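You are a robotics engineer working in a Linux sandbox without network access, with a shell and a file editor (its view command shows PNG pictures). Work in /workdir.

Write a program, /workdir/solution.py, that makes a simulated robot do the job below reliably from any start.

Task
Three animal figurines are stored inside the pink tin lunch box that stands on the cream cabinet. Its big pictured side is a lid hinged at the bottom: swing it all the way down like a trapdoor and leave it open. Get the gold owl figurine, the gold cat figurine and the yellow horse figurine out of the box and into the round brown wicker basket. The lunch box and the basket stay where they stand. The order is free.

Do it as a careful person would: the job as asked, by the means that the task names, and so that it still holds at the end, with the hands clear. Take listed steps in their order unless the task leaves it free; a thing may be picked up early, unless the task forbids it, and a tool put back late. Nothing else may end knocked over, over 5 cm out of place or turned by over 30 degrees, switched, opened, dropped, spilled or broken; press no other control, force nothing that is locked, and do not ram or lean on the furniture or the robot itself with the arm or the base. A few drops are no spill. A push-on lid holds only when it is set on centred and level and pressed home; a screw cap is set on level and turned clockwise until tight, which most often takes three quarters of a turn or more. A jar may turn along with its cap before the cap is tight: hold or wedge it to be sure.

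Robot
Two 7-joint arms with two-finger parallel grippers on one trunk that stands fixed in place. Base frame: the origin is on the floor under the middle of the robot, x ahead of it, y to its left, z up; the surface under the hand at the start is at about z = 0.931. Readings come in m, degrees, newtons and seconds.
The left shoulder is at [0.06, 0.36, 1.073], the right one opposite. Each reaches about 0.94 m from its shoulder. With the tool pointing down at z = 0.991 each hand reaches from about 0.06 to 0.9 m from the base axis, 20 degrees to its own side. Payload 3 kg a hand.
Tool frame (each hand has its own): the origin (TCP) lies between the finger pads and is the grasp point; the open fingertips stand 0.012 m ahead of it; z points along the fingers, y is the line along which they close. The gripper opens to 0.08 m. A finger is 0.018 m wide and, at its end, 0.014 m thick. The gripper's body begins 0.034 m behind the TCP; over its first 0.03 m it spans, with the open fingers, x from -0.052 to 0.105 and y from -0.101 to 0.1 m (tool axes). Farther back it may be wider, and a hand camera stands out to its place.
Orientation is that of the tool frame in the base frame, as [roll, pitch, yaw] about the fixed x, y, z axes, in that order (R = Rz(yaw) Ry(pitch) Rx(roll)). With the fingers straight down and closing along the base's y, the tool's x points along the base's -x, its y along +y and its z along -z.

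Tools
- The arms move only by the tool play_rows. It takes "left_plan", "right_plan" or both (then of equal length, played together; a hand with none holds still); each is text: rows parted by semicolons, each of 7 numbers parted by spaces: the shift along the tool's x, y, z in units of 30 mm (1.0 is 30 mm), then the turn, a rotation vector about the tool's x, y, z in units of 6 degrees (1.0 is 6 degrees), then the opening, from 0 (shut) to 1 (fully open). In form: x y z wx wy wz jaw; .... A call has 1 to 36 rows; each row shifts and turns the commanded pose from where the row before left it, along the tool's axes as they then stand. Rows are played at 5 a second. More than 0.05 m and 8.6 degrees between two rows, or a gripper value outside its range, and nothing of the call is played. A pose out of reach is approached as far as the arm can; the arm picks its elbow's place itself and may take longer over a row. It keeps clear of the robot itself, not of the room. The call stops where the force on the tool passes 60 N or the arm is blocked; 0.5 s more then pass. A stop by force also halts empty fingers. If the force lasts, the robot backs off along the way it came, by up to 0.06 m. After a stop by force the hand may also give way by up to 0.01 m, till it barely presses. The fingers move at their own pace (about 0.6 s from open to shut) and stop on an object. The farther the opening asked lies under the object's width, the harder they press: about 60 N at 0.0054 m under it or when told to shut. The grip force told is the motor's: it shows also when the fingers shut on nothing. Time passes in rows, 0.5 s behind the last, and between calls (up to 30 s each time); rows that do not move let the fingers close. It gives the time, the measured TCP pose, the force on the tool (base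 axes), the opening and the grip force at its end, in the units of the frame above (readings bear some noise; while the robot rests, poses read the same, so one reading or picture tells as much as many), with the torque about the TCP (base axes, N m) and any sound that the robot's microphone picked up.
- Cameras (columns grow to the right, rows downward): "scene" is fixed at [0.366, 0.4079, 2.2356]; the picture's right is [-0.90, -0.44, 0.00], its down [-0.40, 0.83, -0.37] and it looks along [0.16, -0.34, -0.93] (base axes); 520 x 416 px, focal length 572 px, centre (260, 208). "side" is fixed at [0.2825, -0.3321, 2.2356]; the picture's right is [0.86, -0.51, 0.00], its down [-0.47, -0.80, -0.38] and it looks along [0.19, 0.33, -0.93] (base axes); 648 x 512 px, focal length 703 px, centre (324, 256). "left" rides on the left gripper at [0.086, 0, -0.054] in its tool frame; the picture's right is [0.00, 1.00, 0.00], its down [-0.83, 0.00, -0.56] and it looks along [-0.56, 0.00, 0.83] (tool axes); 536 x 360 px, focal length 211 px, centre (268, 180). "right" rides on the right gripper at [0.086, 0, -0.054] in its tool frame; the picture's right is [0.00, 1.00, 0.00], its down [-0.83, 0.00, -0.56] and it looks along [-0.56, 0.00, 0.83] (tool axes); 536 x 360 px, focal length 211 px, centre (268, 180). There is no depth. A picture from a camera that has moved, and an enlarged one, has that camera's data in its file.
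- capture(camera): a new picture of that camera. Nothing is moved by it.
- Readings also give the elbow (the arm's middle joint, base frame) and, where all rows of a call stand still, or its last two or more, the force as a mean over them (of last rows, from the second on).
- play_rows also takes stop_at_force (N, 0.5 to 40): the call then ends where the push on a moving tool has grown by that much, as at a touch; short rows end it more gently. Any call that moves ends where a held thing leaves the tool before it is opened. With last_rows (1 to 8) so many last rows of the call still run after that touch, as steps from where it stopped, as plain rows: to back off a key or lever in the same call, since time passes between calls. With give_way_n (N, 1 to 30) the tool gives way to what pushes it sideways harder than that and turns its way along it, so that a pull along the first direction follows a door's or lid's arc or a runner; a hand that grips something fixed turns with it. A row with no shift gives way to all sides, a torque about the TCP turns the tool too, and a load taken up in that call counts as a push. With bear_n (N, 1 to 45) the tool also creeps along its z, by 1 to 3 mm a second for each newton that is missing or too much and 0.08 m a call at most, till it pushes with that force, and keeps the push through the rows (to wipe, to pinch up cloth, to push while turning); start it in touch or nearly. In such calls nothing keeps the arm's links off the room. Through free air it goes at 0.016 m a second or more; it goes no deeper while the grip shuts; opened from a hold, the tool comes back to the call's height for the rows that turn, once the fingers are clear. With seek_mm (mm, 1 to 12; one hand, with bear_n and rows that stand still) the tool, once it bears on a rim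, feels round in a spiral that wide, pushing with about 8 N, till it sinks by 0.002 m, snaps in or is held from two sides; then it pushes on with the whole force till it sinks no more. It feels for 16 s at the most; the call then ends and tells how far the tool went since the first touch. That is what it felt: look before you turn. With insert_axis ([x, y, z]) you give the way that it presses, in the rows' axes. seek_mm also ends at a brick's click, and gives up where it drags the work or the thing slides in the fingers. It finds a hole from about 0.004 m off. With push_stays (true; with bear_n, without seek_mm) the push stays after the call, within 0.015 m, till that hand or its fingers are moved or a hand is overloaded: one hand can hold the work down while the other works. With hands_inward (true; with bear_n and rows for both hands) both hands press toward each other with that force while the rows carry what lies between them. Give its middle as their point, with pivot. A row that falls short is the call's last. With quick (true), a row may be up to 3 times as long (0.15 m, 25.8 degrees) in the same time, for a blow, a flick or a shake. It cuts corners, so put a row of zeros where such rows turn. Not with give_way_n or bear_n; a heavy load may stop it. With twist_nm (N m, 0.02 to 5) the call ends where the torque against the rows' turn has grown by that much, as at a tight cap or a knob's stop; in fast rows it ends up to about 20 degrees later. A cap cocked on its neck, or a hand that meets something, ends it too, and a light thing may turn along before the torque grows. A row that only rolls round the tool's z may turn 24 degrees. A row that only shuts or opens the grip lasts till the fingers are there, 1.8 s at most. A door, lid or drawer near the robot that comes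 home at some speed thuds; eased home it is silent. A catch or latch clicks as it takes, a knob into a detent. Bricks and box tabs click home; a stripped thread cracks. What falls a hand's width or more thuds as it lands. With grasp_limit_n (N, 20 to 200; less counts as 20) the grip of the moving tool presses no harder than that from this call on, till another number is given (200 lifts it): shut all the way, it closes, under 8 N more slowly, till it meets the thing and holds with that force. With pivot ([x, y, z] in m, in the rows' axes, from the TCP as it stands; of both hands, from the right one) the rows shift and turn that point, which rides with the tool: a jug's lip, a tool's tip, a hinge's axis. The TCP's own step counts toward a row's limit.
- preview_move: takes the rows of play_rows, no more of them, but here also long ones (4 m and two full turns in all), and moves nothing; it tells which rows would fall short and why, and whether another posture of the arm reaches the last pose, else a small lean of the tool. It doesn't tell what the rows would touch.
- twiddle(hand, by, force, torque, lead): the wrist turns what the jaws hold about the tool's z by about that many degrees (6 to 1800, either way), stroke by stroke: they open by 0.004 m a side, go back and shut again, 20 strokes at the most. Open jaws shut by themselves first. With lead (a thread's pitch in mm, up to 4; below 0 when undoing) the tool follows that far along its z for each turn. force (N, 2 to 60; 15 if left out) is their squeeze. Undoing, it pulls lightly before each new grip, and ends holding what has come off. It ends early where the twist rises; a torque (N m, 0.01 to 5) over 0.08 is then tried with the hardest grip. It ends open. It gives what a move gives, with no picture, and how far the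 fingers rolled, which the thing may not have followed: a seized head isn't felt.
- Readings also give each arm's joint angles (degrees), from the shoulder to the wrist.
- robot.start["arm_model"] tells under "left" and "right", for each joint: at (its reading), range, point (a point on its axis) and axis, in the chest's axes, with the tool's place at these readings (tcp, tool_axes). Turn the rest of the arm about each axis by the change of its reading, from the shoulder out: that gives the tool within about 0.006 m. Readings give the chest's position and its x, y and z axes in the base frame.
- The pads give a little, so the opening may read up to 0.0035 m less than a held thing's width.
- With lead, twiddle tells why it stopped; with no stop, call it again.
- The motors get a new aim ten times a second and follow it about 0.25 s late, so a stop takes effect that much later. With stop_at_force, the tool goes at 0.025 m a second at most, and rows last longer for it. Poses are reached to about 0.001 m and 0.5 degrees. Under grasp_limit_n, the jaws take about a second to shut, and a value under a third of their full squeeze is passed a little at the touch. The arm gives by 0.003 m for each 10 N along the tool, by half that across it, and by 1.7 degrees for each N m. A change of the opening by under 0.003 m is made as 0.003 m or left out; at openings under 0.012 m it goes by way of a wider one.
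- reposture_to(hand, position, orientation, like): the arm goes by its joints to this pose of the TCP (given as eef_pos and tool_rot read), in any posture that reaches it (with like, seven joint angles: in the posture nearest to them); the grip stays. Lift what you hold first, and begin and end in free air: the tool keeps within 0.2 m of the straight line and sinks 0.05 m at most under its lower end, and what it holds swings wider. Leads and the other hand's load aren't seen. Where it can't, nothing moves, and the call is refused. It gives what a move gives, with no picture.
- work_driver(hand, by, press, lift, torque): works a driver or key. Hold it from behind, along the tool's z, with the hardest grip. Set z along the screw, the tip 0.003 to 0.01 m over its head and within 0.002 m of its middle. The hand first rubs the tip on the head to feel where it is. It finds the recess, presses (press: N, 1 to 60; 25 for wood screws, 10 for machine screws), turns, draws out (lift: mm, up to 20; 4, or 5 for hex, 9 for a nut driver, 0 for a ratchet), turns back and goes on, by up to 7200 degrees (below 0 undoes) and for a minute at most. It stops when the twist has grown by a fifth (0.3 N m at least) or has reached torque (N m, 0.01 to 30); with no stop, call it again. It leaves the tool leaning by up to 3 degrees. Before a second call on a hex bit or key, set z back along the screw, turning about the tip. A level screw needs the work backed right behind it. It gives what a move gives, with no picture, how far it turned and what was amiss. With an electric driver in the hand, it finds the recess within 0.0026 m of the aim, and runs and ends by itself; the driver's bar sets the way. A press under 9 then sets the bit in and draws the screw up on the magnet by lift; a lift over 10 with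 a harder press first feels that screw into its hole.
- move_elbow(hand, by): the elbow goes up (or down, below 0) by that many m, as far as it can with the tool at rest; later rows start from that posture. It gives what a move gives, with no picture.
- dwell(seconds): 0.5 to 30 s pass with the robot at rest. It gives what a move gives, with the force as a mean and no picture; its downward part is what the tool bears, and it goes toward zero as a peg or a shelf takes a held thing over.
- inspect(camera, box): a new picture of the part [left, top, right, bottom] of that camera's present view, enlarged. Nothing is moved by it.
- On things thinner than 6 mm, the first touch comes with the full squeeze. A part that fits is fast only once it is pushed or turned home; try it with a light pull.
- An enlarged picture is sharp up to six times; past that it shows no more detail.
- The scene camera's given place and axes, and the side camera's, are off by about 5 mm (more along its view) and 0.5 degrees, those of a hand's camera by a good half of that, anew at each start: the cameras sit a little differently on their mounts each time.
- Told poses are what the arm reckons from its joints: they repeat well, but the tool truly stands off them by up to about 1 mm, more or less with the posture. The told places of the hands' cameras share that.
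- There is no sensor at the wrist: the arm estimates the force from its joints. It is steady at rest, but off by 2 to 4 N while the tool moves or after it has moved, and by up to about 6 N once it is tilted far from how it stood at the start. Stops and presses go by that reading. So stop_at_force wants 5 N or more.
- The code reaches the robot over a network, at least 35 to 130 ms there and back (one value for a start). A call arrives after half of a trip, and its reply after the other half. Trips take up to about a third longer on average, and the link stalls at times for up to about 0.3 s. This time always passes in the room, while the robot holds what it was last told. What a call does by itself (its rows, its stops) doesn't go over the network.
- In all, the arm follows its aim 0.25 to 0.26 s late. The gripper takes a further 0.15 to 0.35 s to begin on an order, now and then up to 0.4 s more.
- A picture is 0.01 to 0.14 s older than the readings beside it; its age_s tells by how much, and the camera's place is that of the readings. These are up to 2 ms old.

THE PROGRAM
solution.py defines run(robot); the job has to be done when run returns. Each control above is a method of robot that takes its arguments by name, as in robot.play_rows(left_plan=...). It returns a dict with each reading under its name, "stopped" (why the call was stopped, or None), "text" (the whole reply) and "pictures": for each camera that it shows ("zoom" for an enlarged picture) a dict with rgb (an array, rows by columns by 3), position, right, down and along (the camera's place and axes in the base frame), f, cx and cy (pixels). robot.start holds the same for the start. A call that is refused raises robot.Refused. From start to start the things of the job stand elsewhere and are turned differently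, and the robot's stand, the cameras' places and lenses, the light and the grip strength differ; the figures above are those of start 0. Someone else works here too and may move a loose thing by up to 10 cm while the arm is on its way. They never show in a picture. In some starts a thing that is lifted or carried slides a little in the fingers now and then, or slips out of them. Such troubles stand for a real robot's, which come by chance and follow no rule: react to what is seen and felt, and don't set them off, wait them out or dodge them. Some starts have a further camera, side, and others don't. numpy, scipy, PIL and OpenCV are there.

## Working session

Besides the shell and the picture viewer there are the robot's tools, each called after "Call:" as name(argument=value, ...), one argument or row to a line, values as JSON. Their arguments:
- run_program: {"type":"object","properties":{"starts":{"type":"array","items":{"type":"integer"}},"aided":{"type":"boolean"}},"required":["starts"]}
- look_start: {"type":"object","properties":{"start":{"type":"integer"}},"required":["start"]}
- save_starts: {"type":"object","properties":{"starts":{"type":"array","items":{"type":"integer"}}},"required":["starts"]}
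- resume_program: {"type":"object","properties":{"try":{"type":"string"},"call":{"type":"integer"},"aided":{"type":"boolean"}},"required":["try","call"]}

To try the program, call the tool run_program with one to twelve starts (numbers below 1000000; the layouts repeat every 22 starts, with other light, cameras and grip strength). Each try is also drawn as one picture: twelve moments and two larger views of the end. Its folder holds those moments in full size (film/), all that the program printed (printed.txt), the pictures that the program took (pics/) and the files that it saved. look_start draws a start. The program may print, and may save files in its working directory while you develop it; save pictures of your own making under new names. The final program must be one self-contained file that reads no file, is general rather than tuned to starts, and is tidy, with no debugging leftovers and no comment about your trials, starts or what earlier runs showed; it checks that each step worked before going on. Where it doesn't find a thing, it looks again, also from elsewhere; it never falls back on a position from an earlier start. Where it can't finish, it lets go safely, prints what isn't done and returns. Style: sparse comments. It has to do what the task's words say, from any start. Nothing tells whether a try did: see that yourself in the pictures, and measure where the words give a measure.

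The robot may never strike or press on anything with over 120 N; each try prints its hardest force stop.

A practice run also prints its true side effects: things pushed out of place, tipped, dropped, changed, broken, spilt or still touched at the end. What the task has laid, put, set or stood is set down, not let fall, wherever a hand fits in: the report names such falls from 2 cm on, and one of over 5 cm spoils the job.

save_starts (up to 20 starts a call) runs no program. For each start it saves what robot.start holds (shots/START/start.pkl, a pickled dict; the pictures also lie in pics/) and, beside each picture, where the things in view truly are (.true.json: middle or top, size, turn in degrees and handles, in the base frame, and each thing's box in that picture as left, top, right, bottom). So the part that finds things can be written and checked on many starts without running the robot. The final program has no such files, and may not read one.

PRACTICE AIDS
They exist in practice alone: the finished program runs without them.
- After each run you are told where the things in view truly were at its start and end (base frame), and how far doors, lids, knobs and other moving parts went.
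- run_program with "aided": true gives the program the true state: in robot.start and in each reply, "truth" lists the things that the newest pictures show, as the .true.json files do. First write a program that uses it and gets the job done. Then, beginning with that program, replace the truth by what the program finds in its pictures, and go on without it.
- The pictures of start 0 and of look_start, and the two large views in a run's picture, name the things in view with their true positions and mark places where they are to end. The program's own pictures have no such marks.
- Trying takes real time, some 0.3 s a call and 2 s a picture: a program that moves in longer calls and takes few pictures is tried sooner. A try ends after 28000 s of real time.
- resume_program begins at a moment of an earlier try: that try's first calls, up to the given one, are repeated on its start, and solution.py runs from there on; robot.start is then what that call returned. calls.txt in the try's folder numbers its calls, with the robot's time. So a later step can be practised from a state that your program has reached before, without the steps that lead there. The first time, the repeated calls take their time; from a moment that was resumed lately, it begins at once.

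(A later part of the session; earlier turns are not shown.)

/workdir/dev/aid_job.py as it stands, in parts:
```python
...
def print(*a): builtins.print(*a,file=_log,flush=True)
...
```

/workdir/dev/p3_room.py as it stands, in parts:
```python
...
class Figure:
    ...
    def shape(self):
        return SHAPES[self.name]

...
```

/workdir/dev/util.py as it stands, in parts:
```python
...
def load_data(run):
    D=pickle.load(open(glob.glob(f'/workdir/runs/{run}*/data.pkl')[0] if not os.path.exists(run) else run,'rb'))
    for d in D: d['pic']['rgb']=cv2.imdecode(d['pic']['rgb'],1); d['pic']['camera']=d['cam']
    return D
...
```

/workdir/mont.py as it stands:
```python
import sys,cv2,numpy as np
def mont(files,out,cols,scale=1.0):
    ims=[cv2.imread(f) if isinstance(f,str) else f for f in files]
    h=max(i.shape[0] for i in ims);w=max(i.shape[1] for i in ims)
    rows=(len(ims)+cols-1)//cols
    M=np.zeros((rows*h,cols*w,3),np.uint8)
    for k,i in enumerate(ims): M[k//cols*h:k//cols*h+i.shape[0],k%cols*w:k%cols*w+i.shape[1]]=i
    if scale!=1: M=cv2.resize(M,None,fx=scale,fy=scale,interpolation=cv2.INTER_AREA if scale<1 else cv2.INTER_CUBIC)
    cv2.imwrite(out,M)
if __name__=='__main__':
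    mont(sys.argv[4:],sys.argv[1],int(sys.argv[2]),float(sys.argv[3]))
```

View /workdir/v/a.png

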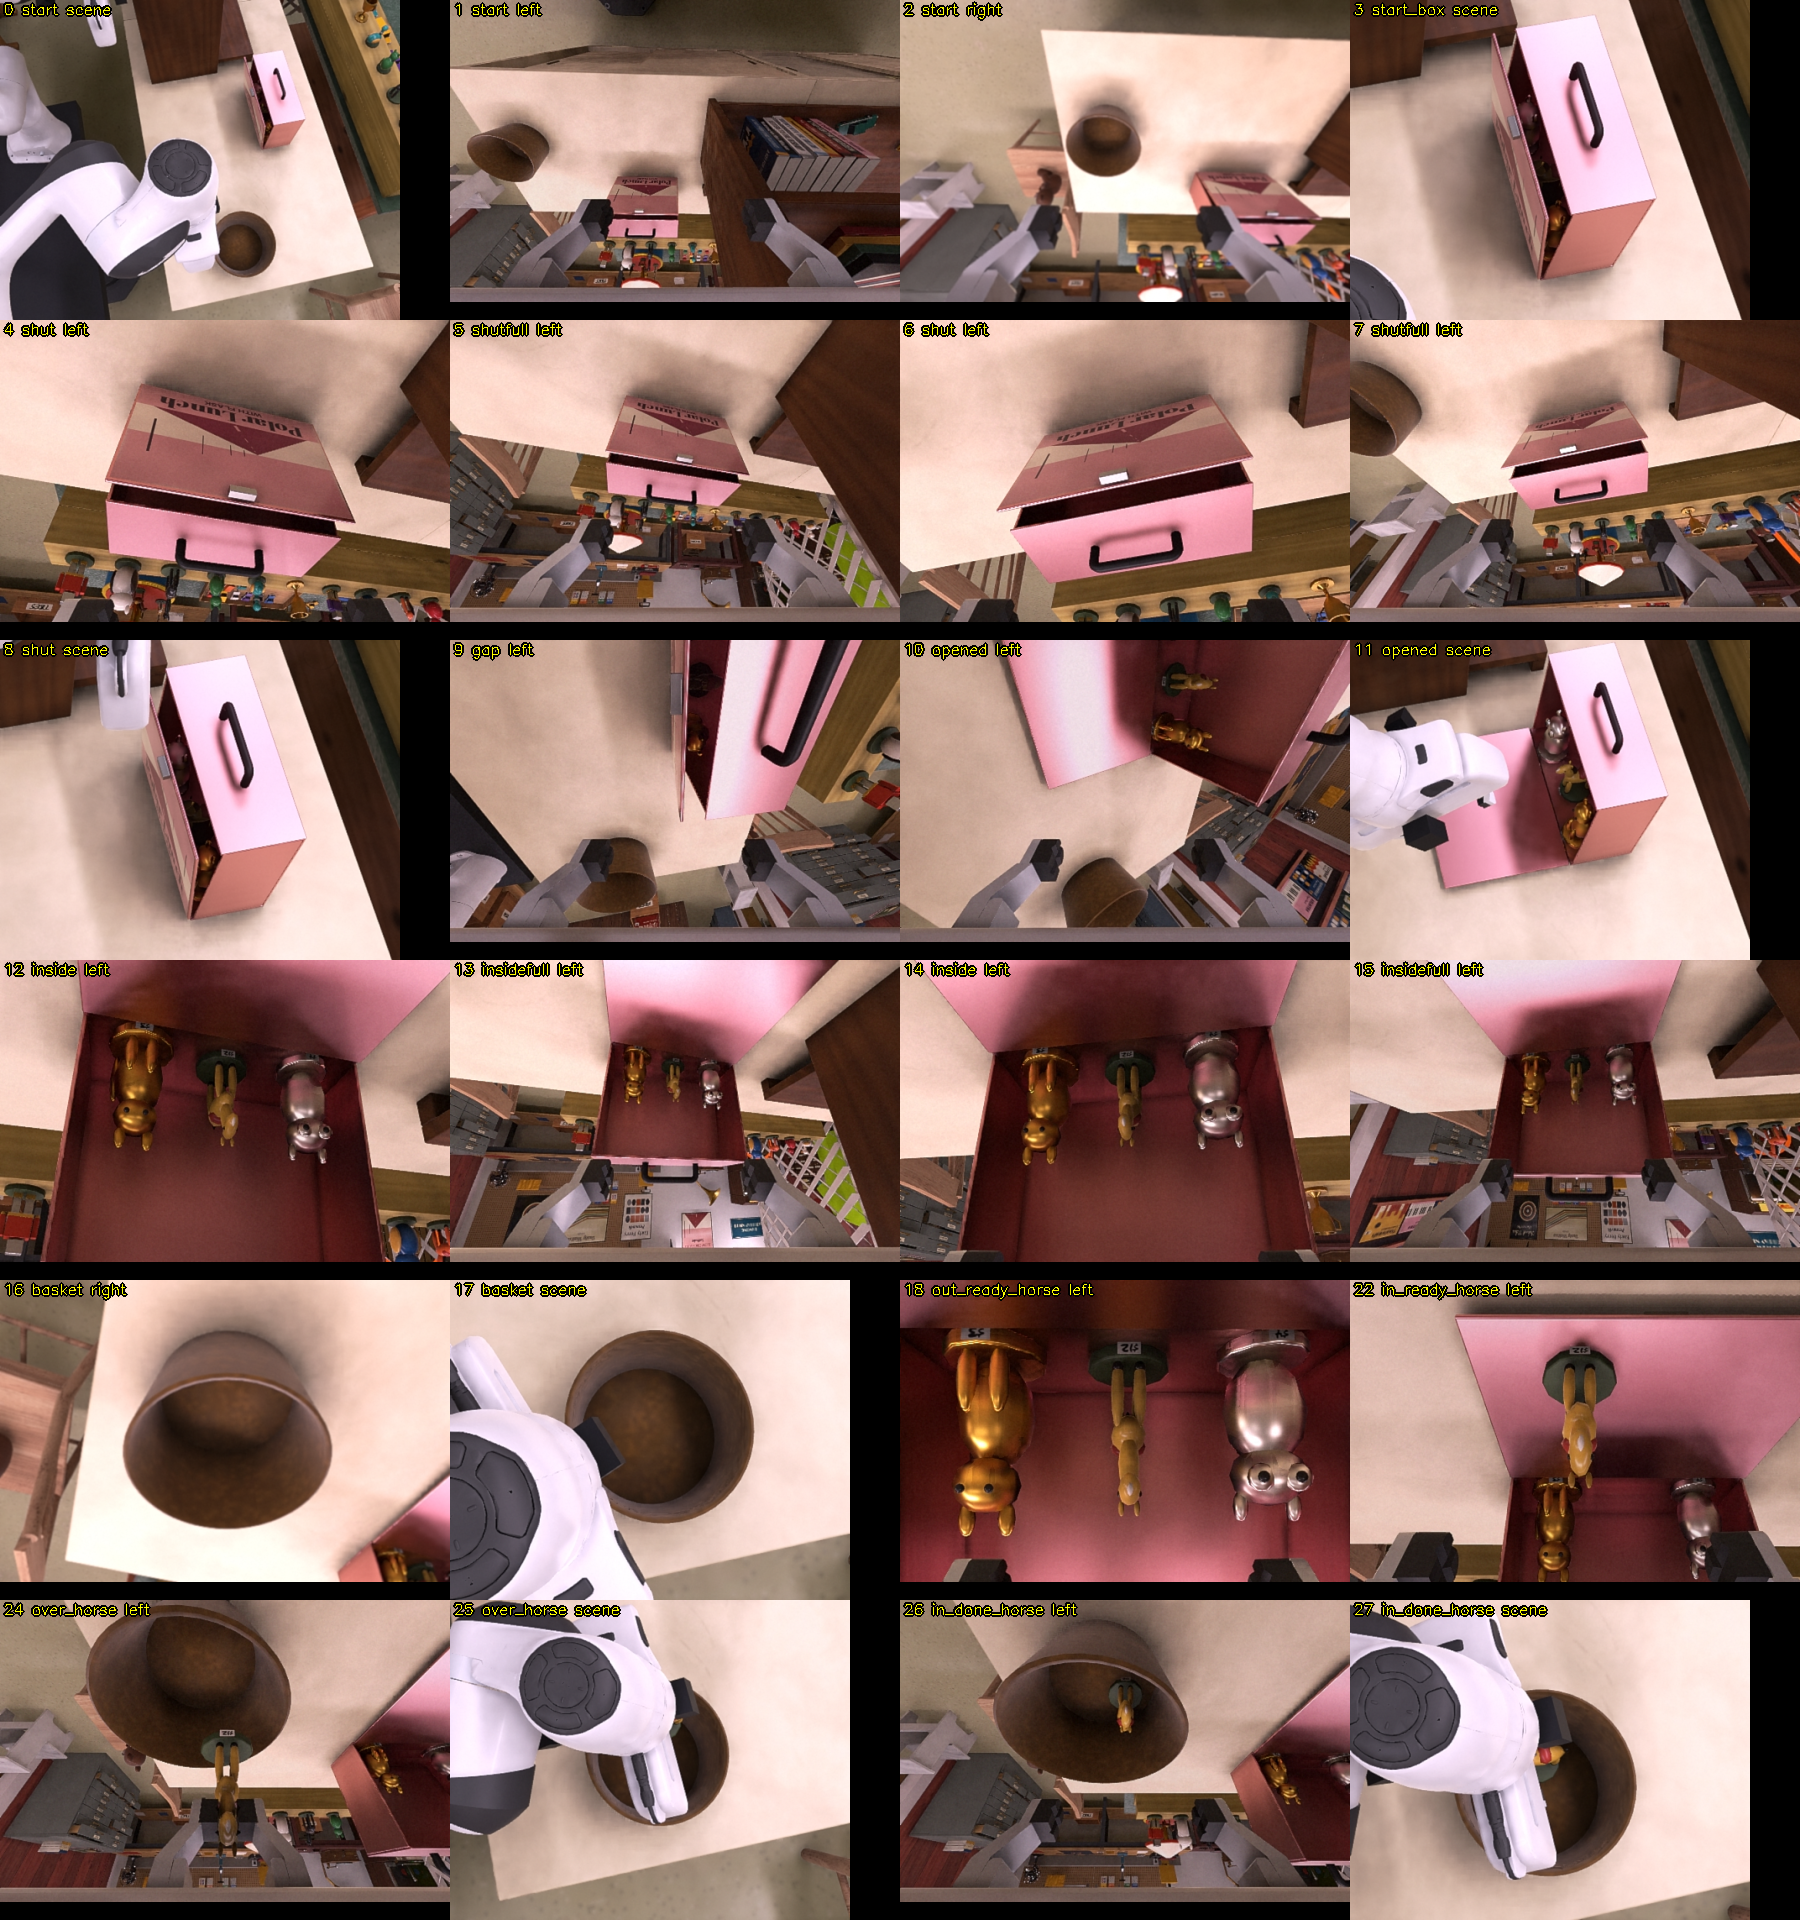

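```bash
cd /workdir && export OMP_NUM_THREADS=1 && grep -B2 '!!' runs/00[67]*/log.txt | cut -c1-220; grep -n -i 'refus' runs/00[67]*/calls.txt | cut -c1-300; head -c 900 runs/007_start44/calls.txt; grep -l 'left the tool' runs/*/log.txt; grep -B3 -A6 'left the tool' runs/007*/log.txt | cut -c1-260 | head -30; python - <<'E'
import sys; sys.path.insert(0,'dev')
from util import *
D=load_data('007_start44')
print([(d['label'],d['pic']['rgb'].shape[:2],round(d['pic']['f'])) for d in D[:24]])
E
```

```text
runs/007_start44/log.txt-    repo l 213.9 [0.5118, -0.0534, 1.7296] F [0.1, 1.9, 0.0] w 0.0799 q [ 75  15 -39  64  16 -23  13] dq [-1  0  3  0  3  0 -4] gap 0.072  
runs/007_start44/log.txt-    repo l 215.7 [0.3876, -0.0283, 1.7188] F [0.4, 0.4, 0.2] w 0.0799 q [ 54 -18  -3  87  13  16 -11] dq [ 0  0  0  0  1 -1  0] gap 0.072  
runs/007_start44/log.txt:   !! reposture_to was refused: it found no way there; nothing moved
--
runs/007_start52/log.txt-    repo l 263.8 [0.5608, -0.1275, 1.1767] F [-0.1, -0.2, -1.0] w 0.0799 q [104  15 -64 108  33  29  -3] dq [-1 -1  2  0 -2  0  1] gap 0.076  
runs/007_start52/log.txt-    repo l 265.7 [0.4793, 0.0713, 1.3043] F [-0.5, -0.7, -1.2] w 0.0799 q [ 70 -27 -36 116  17  63   1] dq [ 2 -1 -2  0 -1  0  1] gap 0.076  
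runs/007_start52/log.txt:   !! reposture_to was refused: it found no way there; nothing moved
1 0.3 s inspect
2 0.4 s inspect
3 0.5 s inspect
4 0.5 s inspect
5 2.2 s reposture_to
6 3.7 s reposture_to
7 5.0 s reposture_to
8 6.5 s reposture_to
9 7.7 s dwell
10 7.7 s inspect
11 7.7 s inspect
12 9.5 s reposture_to
13 10.6 s dwell
14 10.7 s inspect
15 10.7 s inspect
16 10.8 s inspect
17 12.2 s reposture_to
18 13.7 s reposture_to
19 14.5 s play_rows
20 15.6 s dwell
21 15.7 s inspect
22 17.6 s play_rows
23 19.0 s play_rows
24 21.1 s play_rows
25 26.9 s play_rows
26 29.2 s play_rows
27 30.7 s play_rows
28 30.8 s inspect
29 30.8 s inspect
30 32.4 s reposture_to
31 33.9 s reposture_to
32 35.4 s reposture_to
33 36.5 s dwell
34 36.6 s inspect
35 36.6 s inspect
36 38.0 s reposture_to
37 39.2 s reposture_to
38 40.4 s dwell
39 40.4 s inspect
40 40.5 s inspect
41 42.2 s reposture_to
42 44.1 s reposture_to
43 45.7 s reposture_to
44 47.2 s reposture_to
45 49.0 s reposture_to
46 50.2 s dwell
47 50.runs/007_start63/log.txt
runs/007_start63/log.txt-    play r 156.0 [0.6366, -0.302, 1.0457] F [-0.8, 0.5, 1.6] w 0.0497 q [ 77  25 -81 115  39  65  84] dq  gap 0.071  
runs/007_start63/log.txt-    play r 158.2 [0.6381, -0.295, 1.0115] F [-0.3, 0.6, 1.2] w 0.0497 q [ 74  27 -76 116  42  61  82] dq  gap 0.071  
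runs/007_start63/log.txt-    play r 159.9 [0.6377, -0.2951, 1.0117] F [-0.4, 1.5, 2.9] w 0.0328 q [ 74  27 -76 117  42  61  82] dq  gap 0.071  
runs/007_start63/log.txt:    play r 161.9 [0.6384, -0.2953, 1.0866] F [-0.1, -0.6, 0.2] w 0.011 q [ 80  24 -85 111  36  69  87] dq  gap 0.071 stopped in row 7 (right hand): the held thing left the tool; the commanded pose is now the measured one {'stopped in r
runs/007_start63/log.txt:TROUBLE cat stopped in row 7 (right hand): the held thing left the tool; the commanded pose is now the measured one
runs/007_start63/log.txt-    play r 163.6 [0.6382, -0.2953, 1.0866] F [0.0, -0.3, 0.7] w 0.0499 q [ 80  23 -85 111  36  69  87] dq  gap 0.071  
runs/007_start63/log.txt-    play r 165.2 [0.6359, -0.3028, 1.176] F [-1.3, 0.0, -0.8] w 0.0499 q [ 85  20 -93 102  30  80  91] dq  gap 0.071  
runs/007_start63/log.txt-{'name': 'cat figurine', 'centre': [0.543, -0.309, 0.956], 'size': [0.048, 0.046, 0.091], 'yaw': -54.0, 'tilt': 105, 'foot_top_z': [0.915, 0.996]}
runs/007_start63/log.txt-    repo r 166.9 [0.5538, -0.2988, 1.1016] F [0.2, 0.0, 0.2] w 0.0499 q [ 77  -9 -70 116   0  78  74] dq [ 1 -1 -1  0 -1  0  0] gap 0.071  
runs/007_start63/log.txt-    repo r 168.4 [0.4877, -0.2862, 1.1622] F [0.1, 0.3, 0.2] w 0.0499 q [ 63 -35 -42 130 -26  76  55] dq [-4  2  2  0  2 -1 -2] gap 0.071  
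runs/007_start63/log.txt-    repo r 171.0 [0.5067, -0.2617, 1.1621] F [-0.4, 0.3, 0.6] w 0.0499 q [ 58 -25 -38 125 -19  75  81] dq [-2  1  1  0  1  0 -1] gap 0.071  
[('start', (416, 520), 467), ('start', (360, 536), 211), ('start', (360, 536), 211), ('start_box', (416, 520), 1244), ('shut', (360, 536), 367), ('shutfull', (360, 536), 211), ('shut', (360, 536), 367), ('shutfull', (360, 536), 211), ('shut', (416, 520), 1244), ('gap', (360, 536), 211), ('opened', (360, 536), 211), ('opened', (416, 520), 1044), ('inside', (360, 536), 469), ('insidefull', (360, 536), 211), ('inside', (360, 536), 404), ('insidefull', (360, 536), 211), ('basket', (360, 536), 466), ('basket', (416, 520), 1358), ('out_ready_horse', (360, 536), 390), ('out_readyfull_horse', (360, 536), 211), ('out_done_horse', (360, 536), 211), ('out_done_horse', (416, 520), 1449), ('in_ready_horse', (360, 536), 406), ('in_readyfull_horse', (360, 536), 211)]
```

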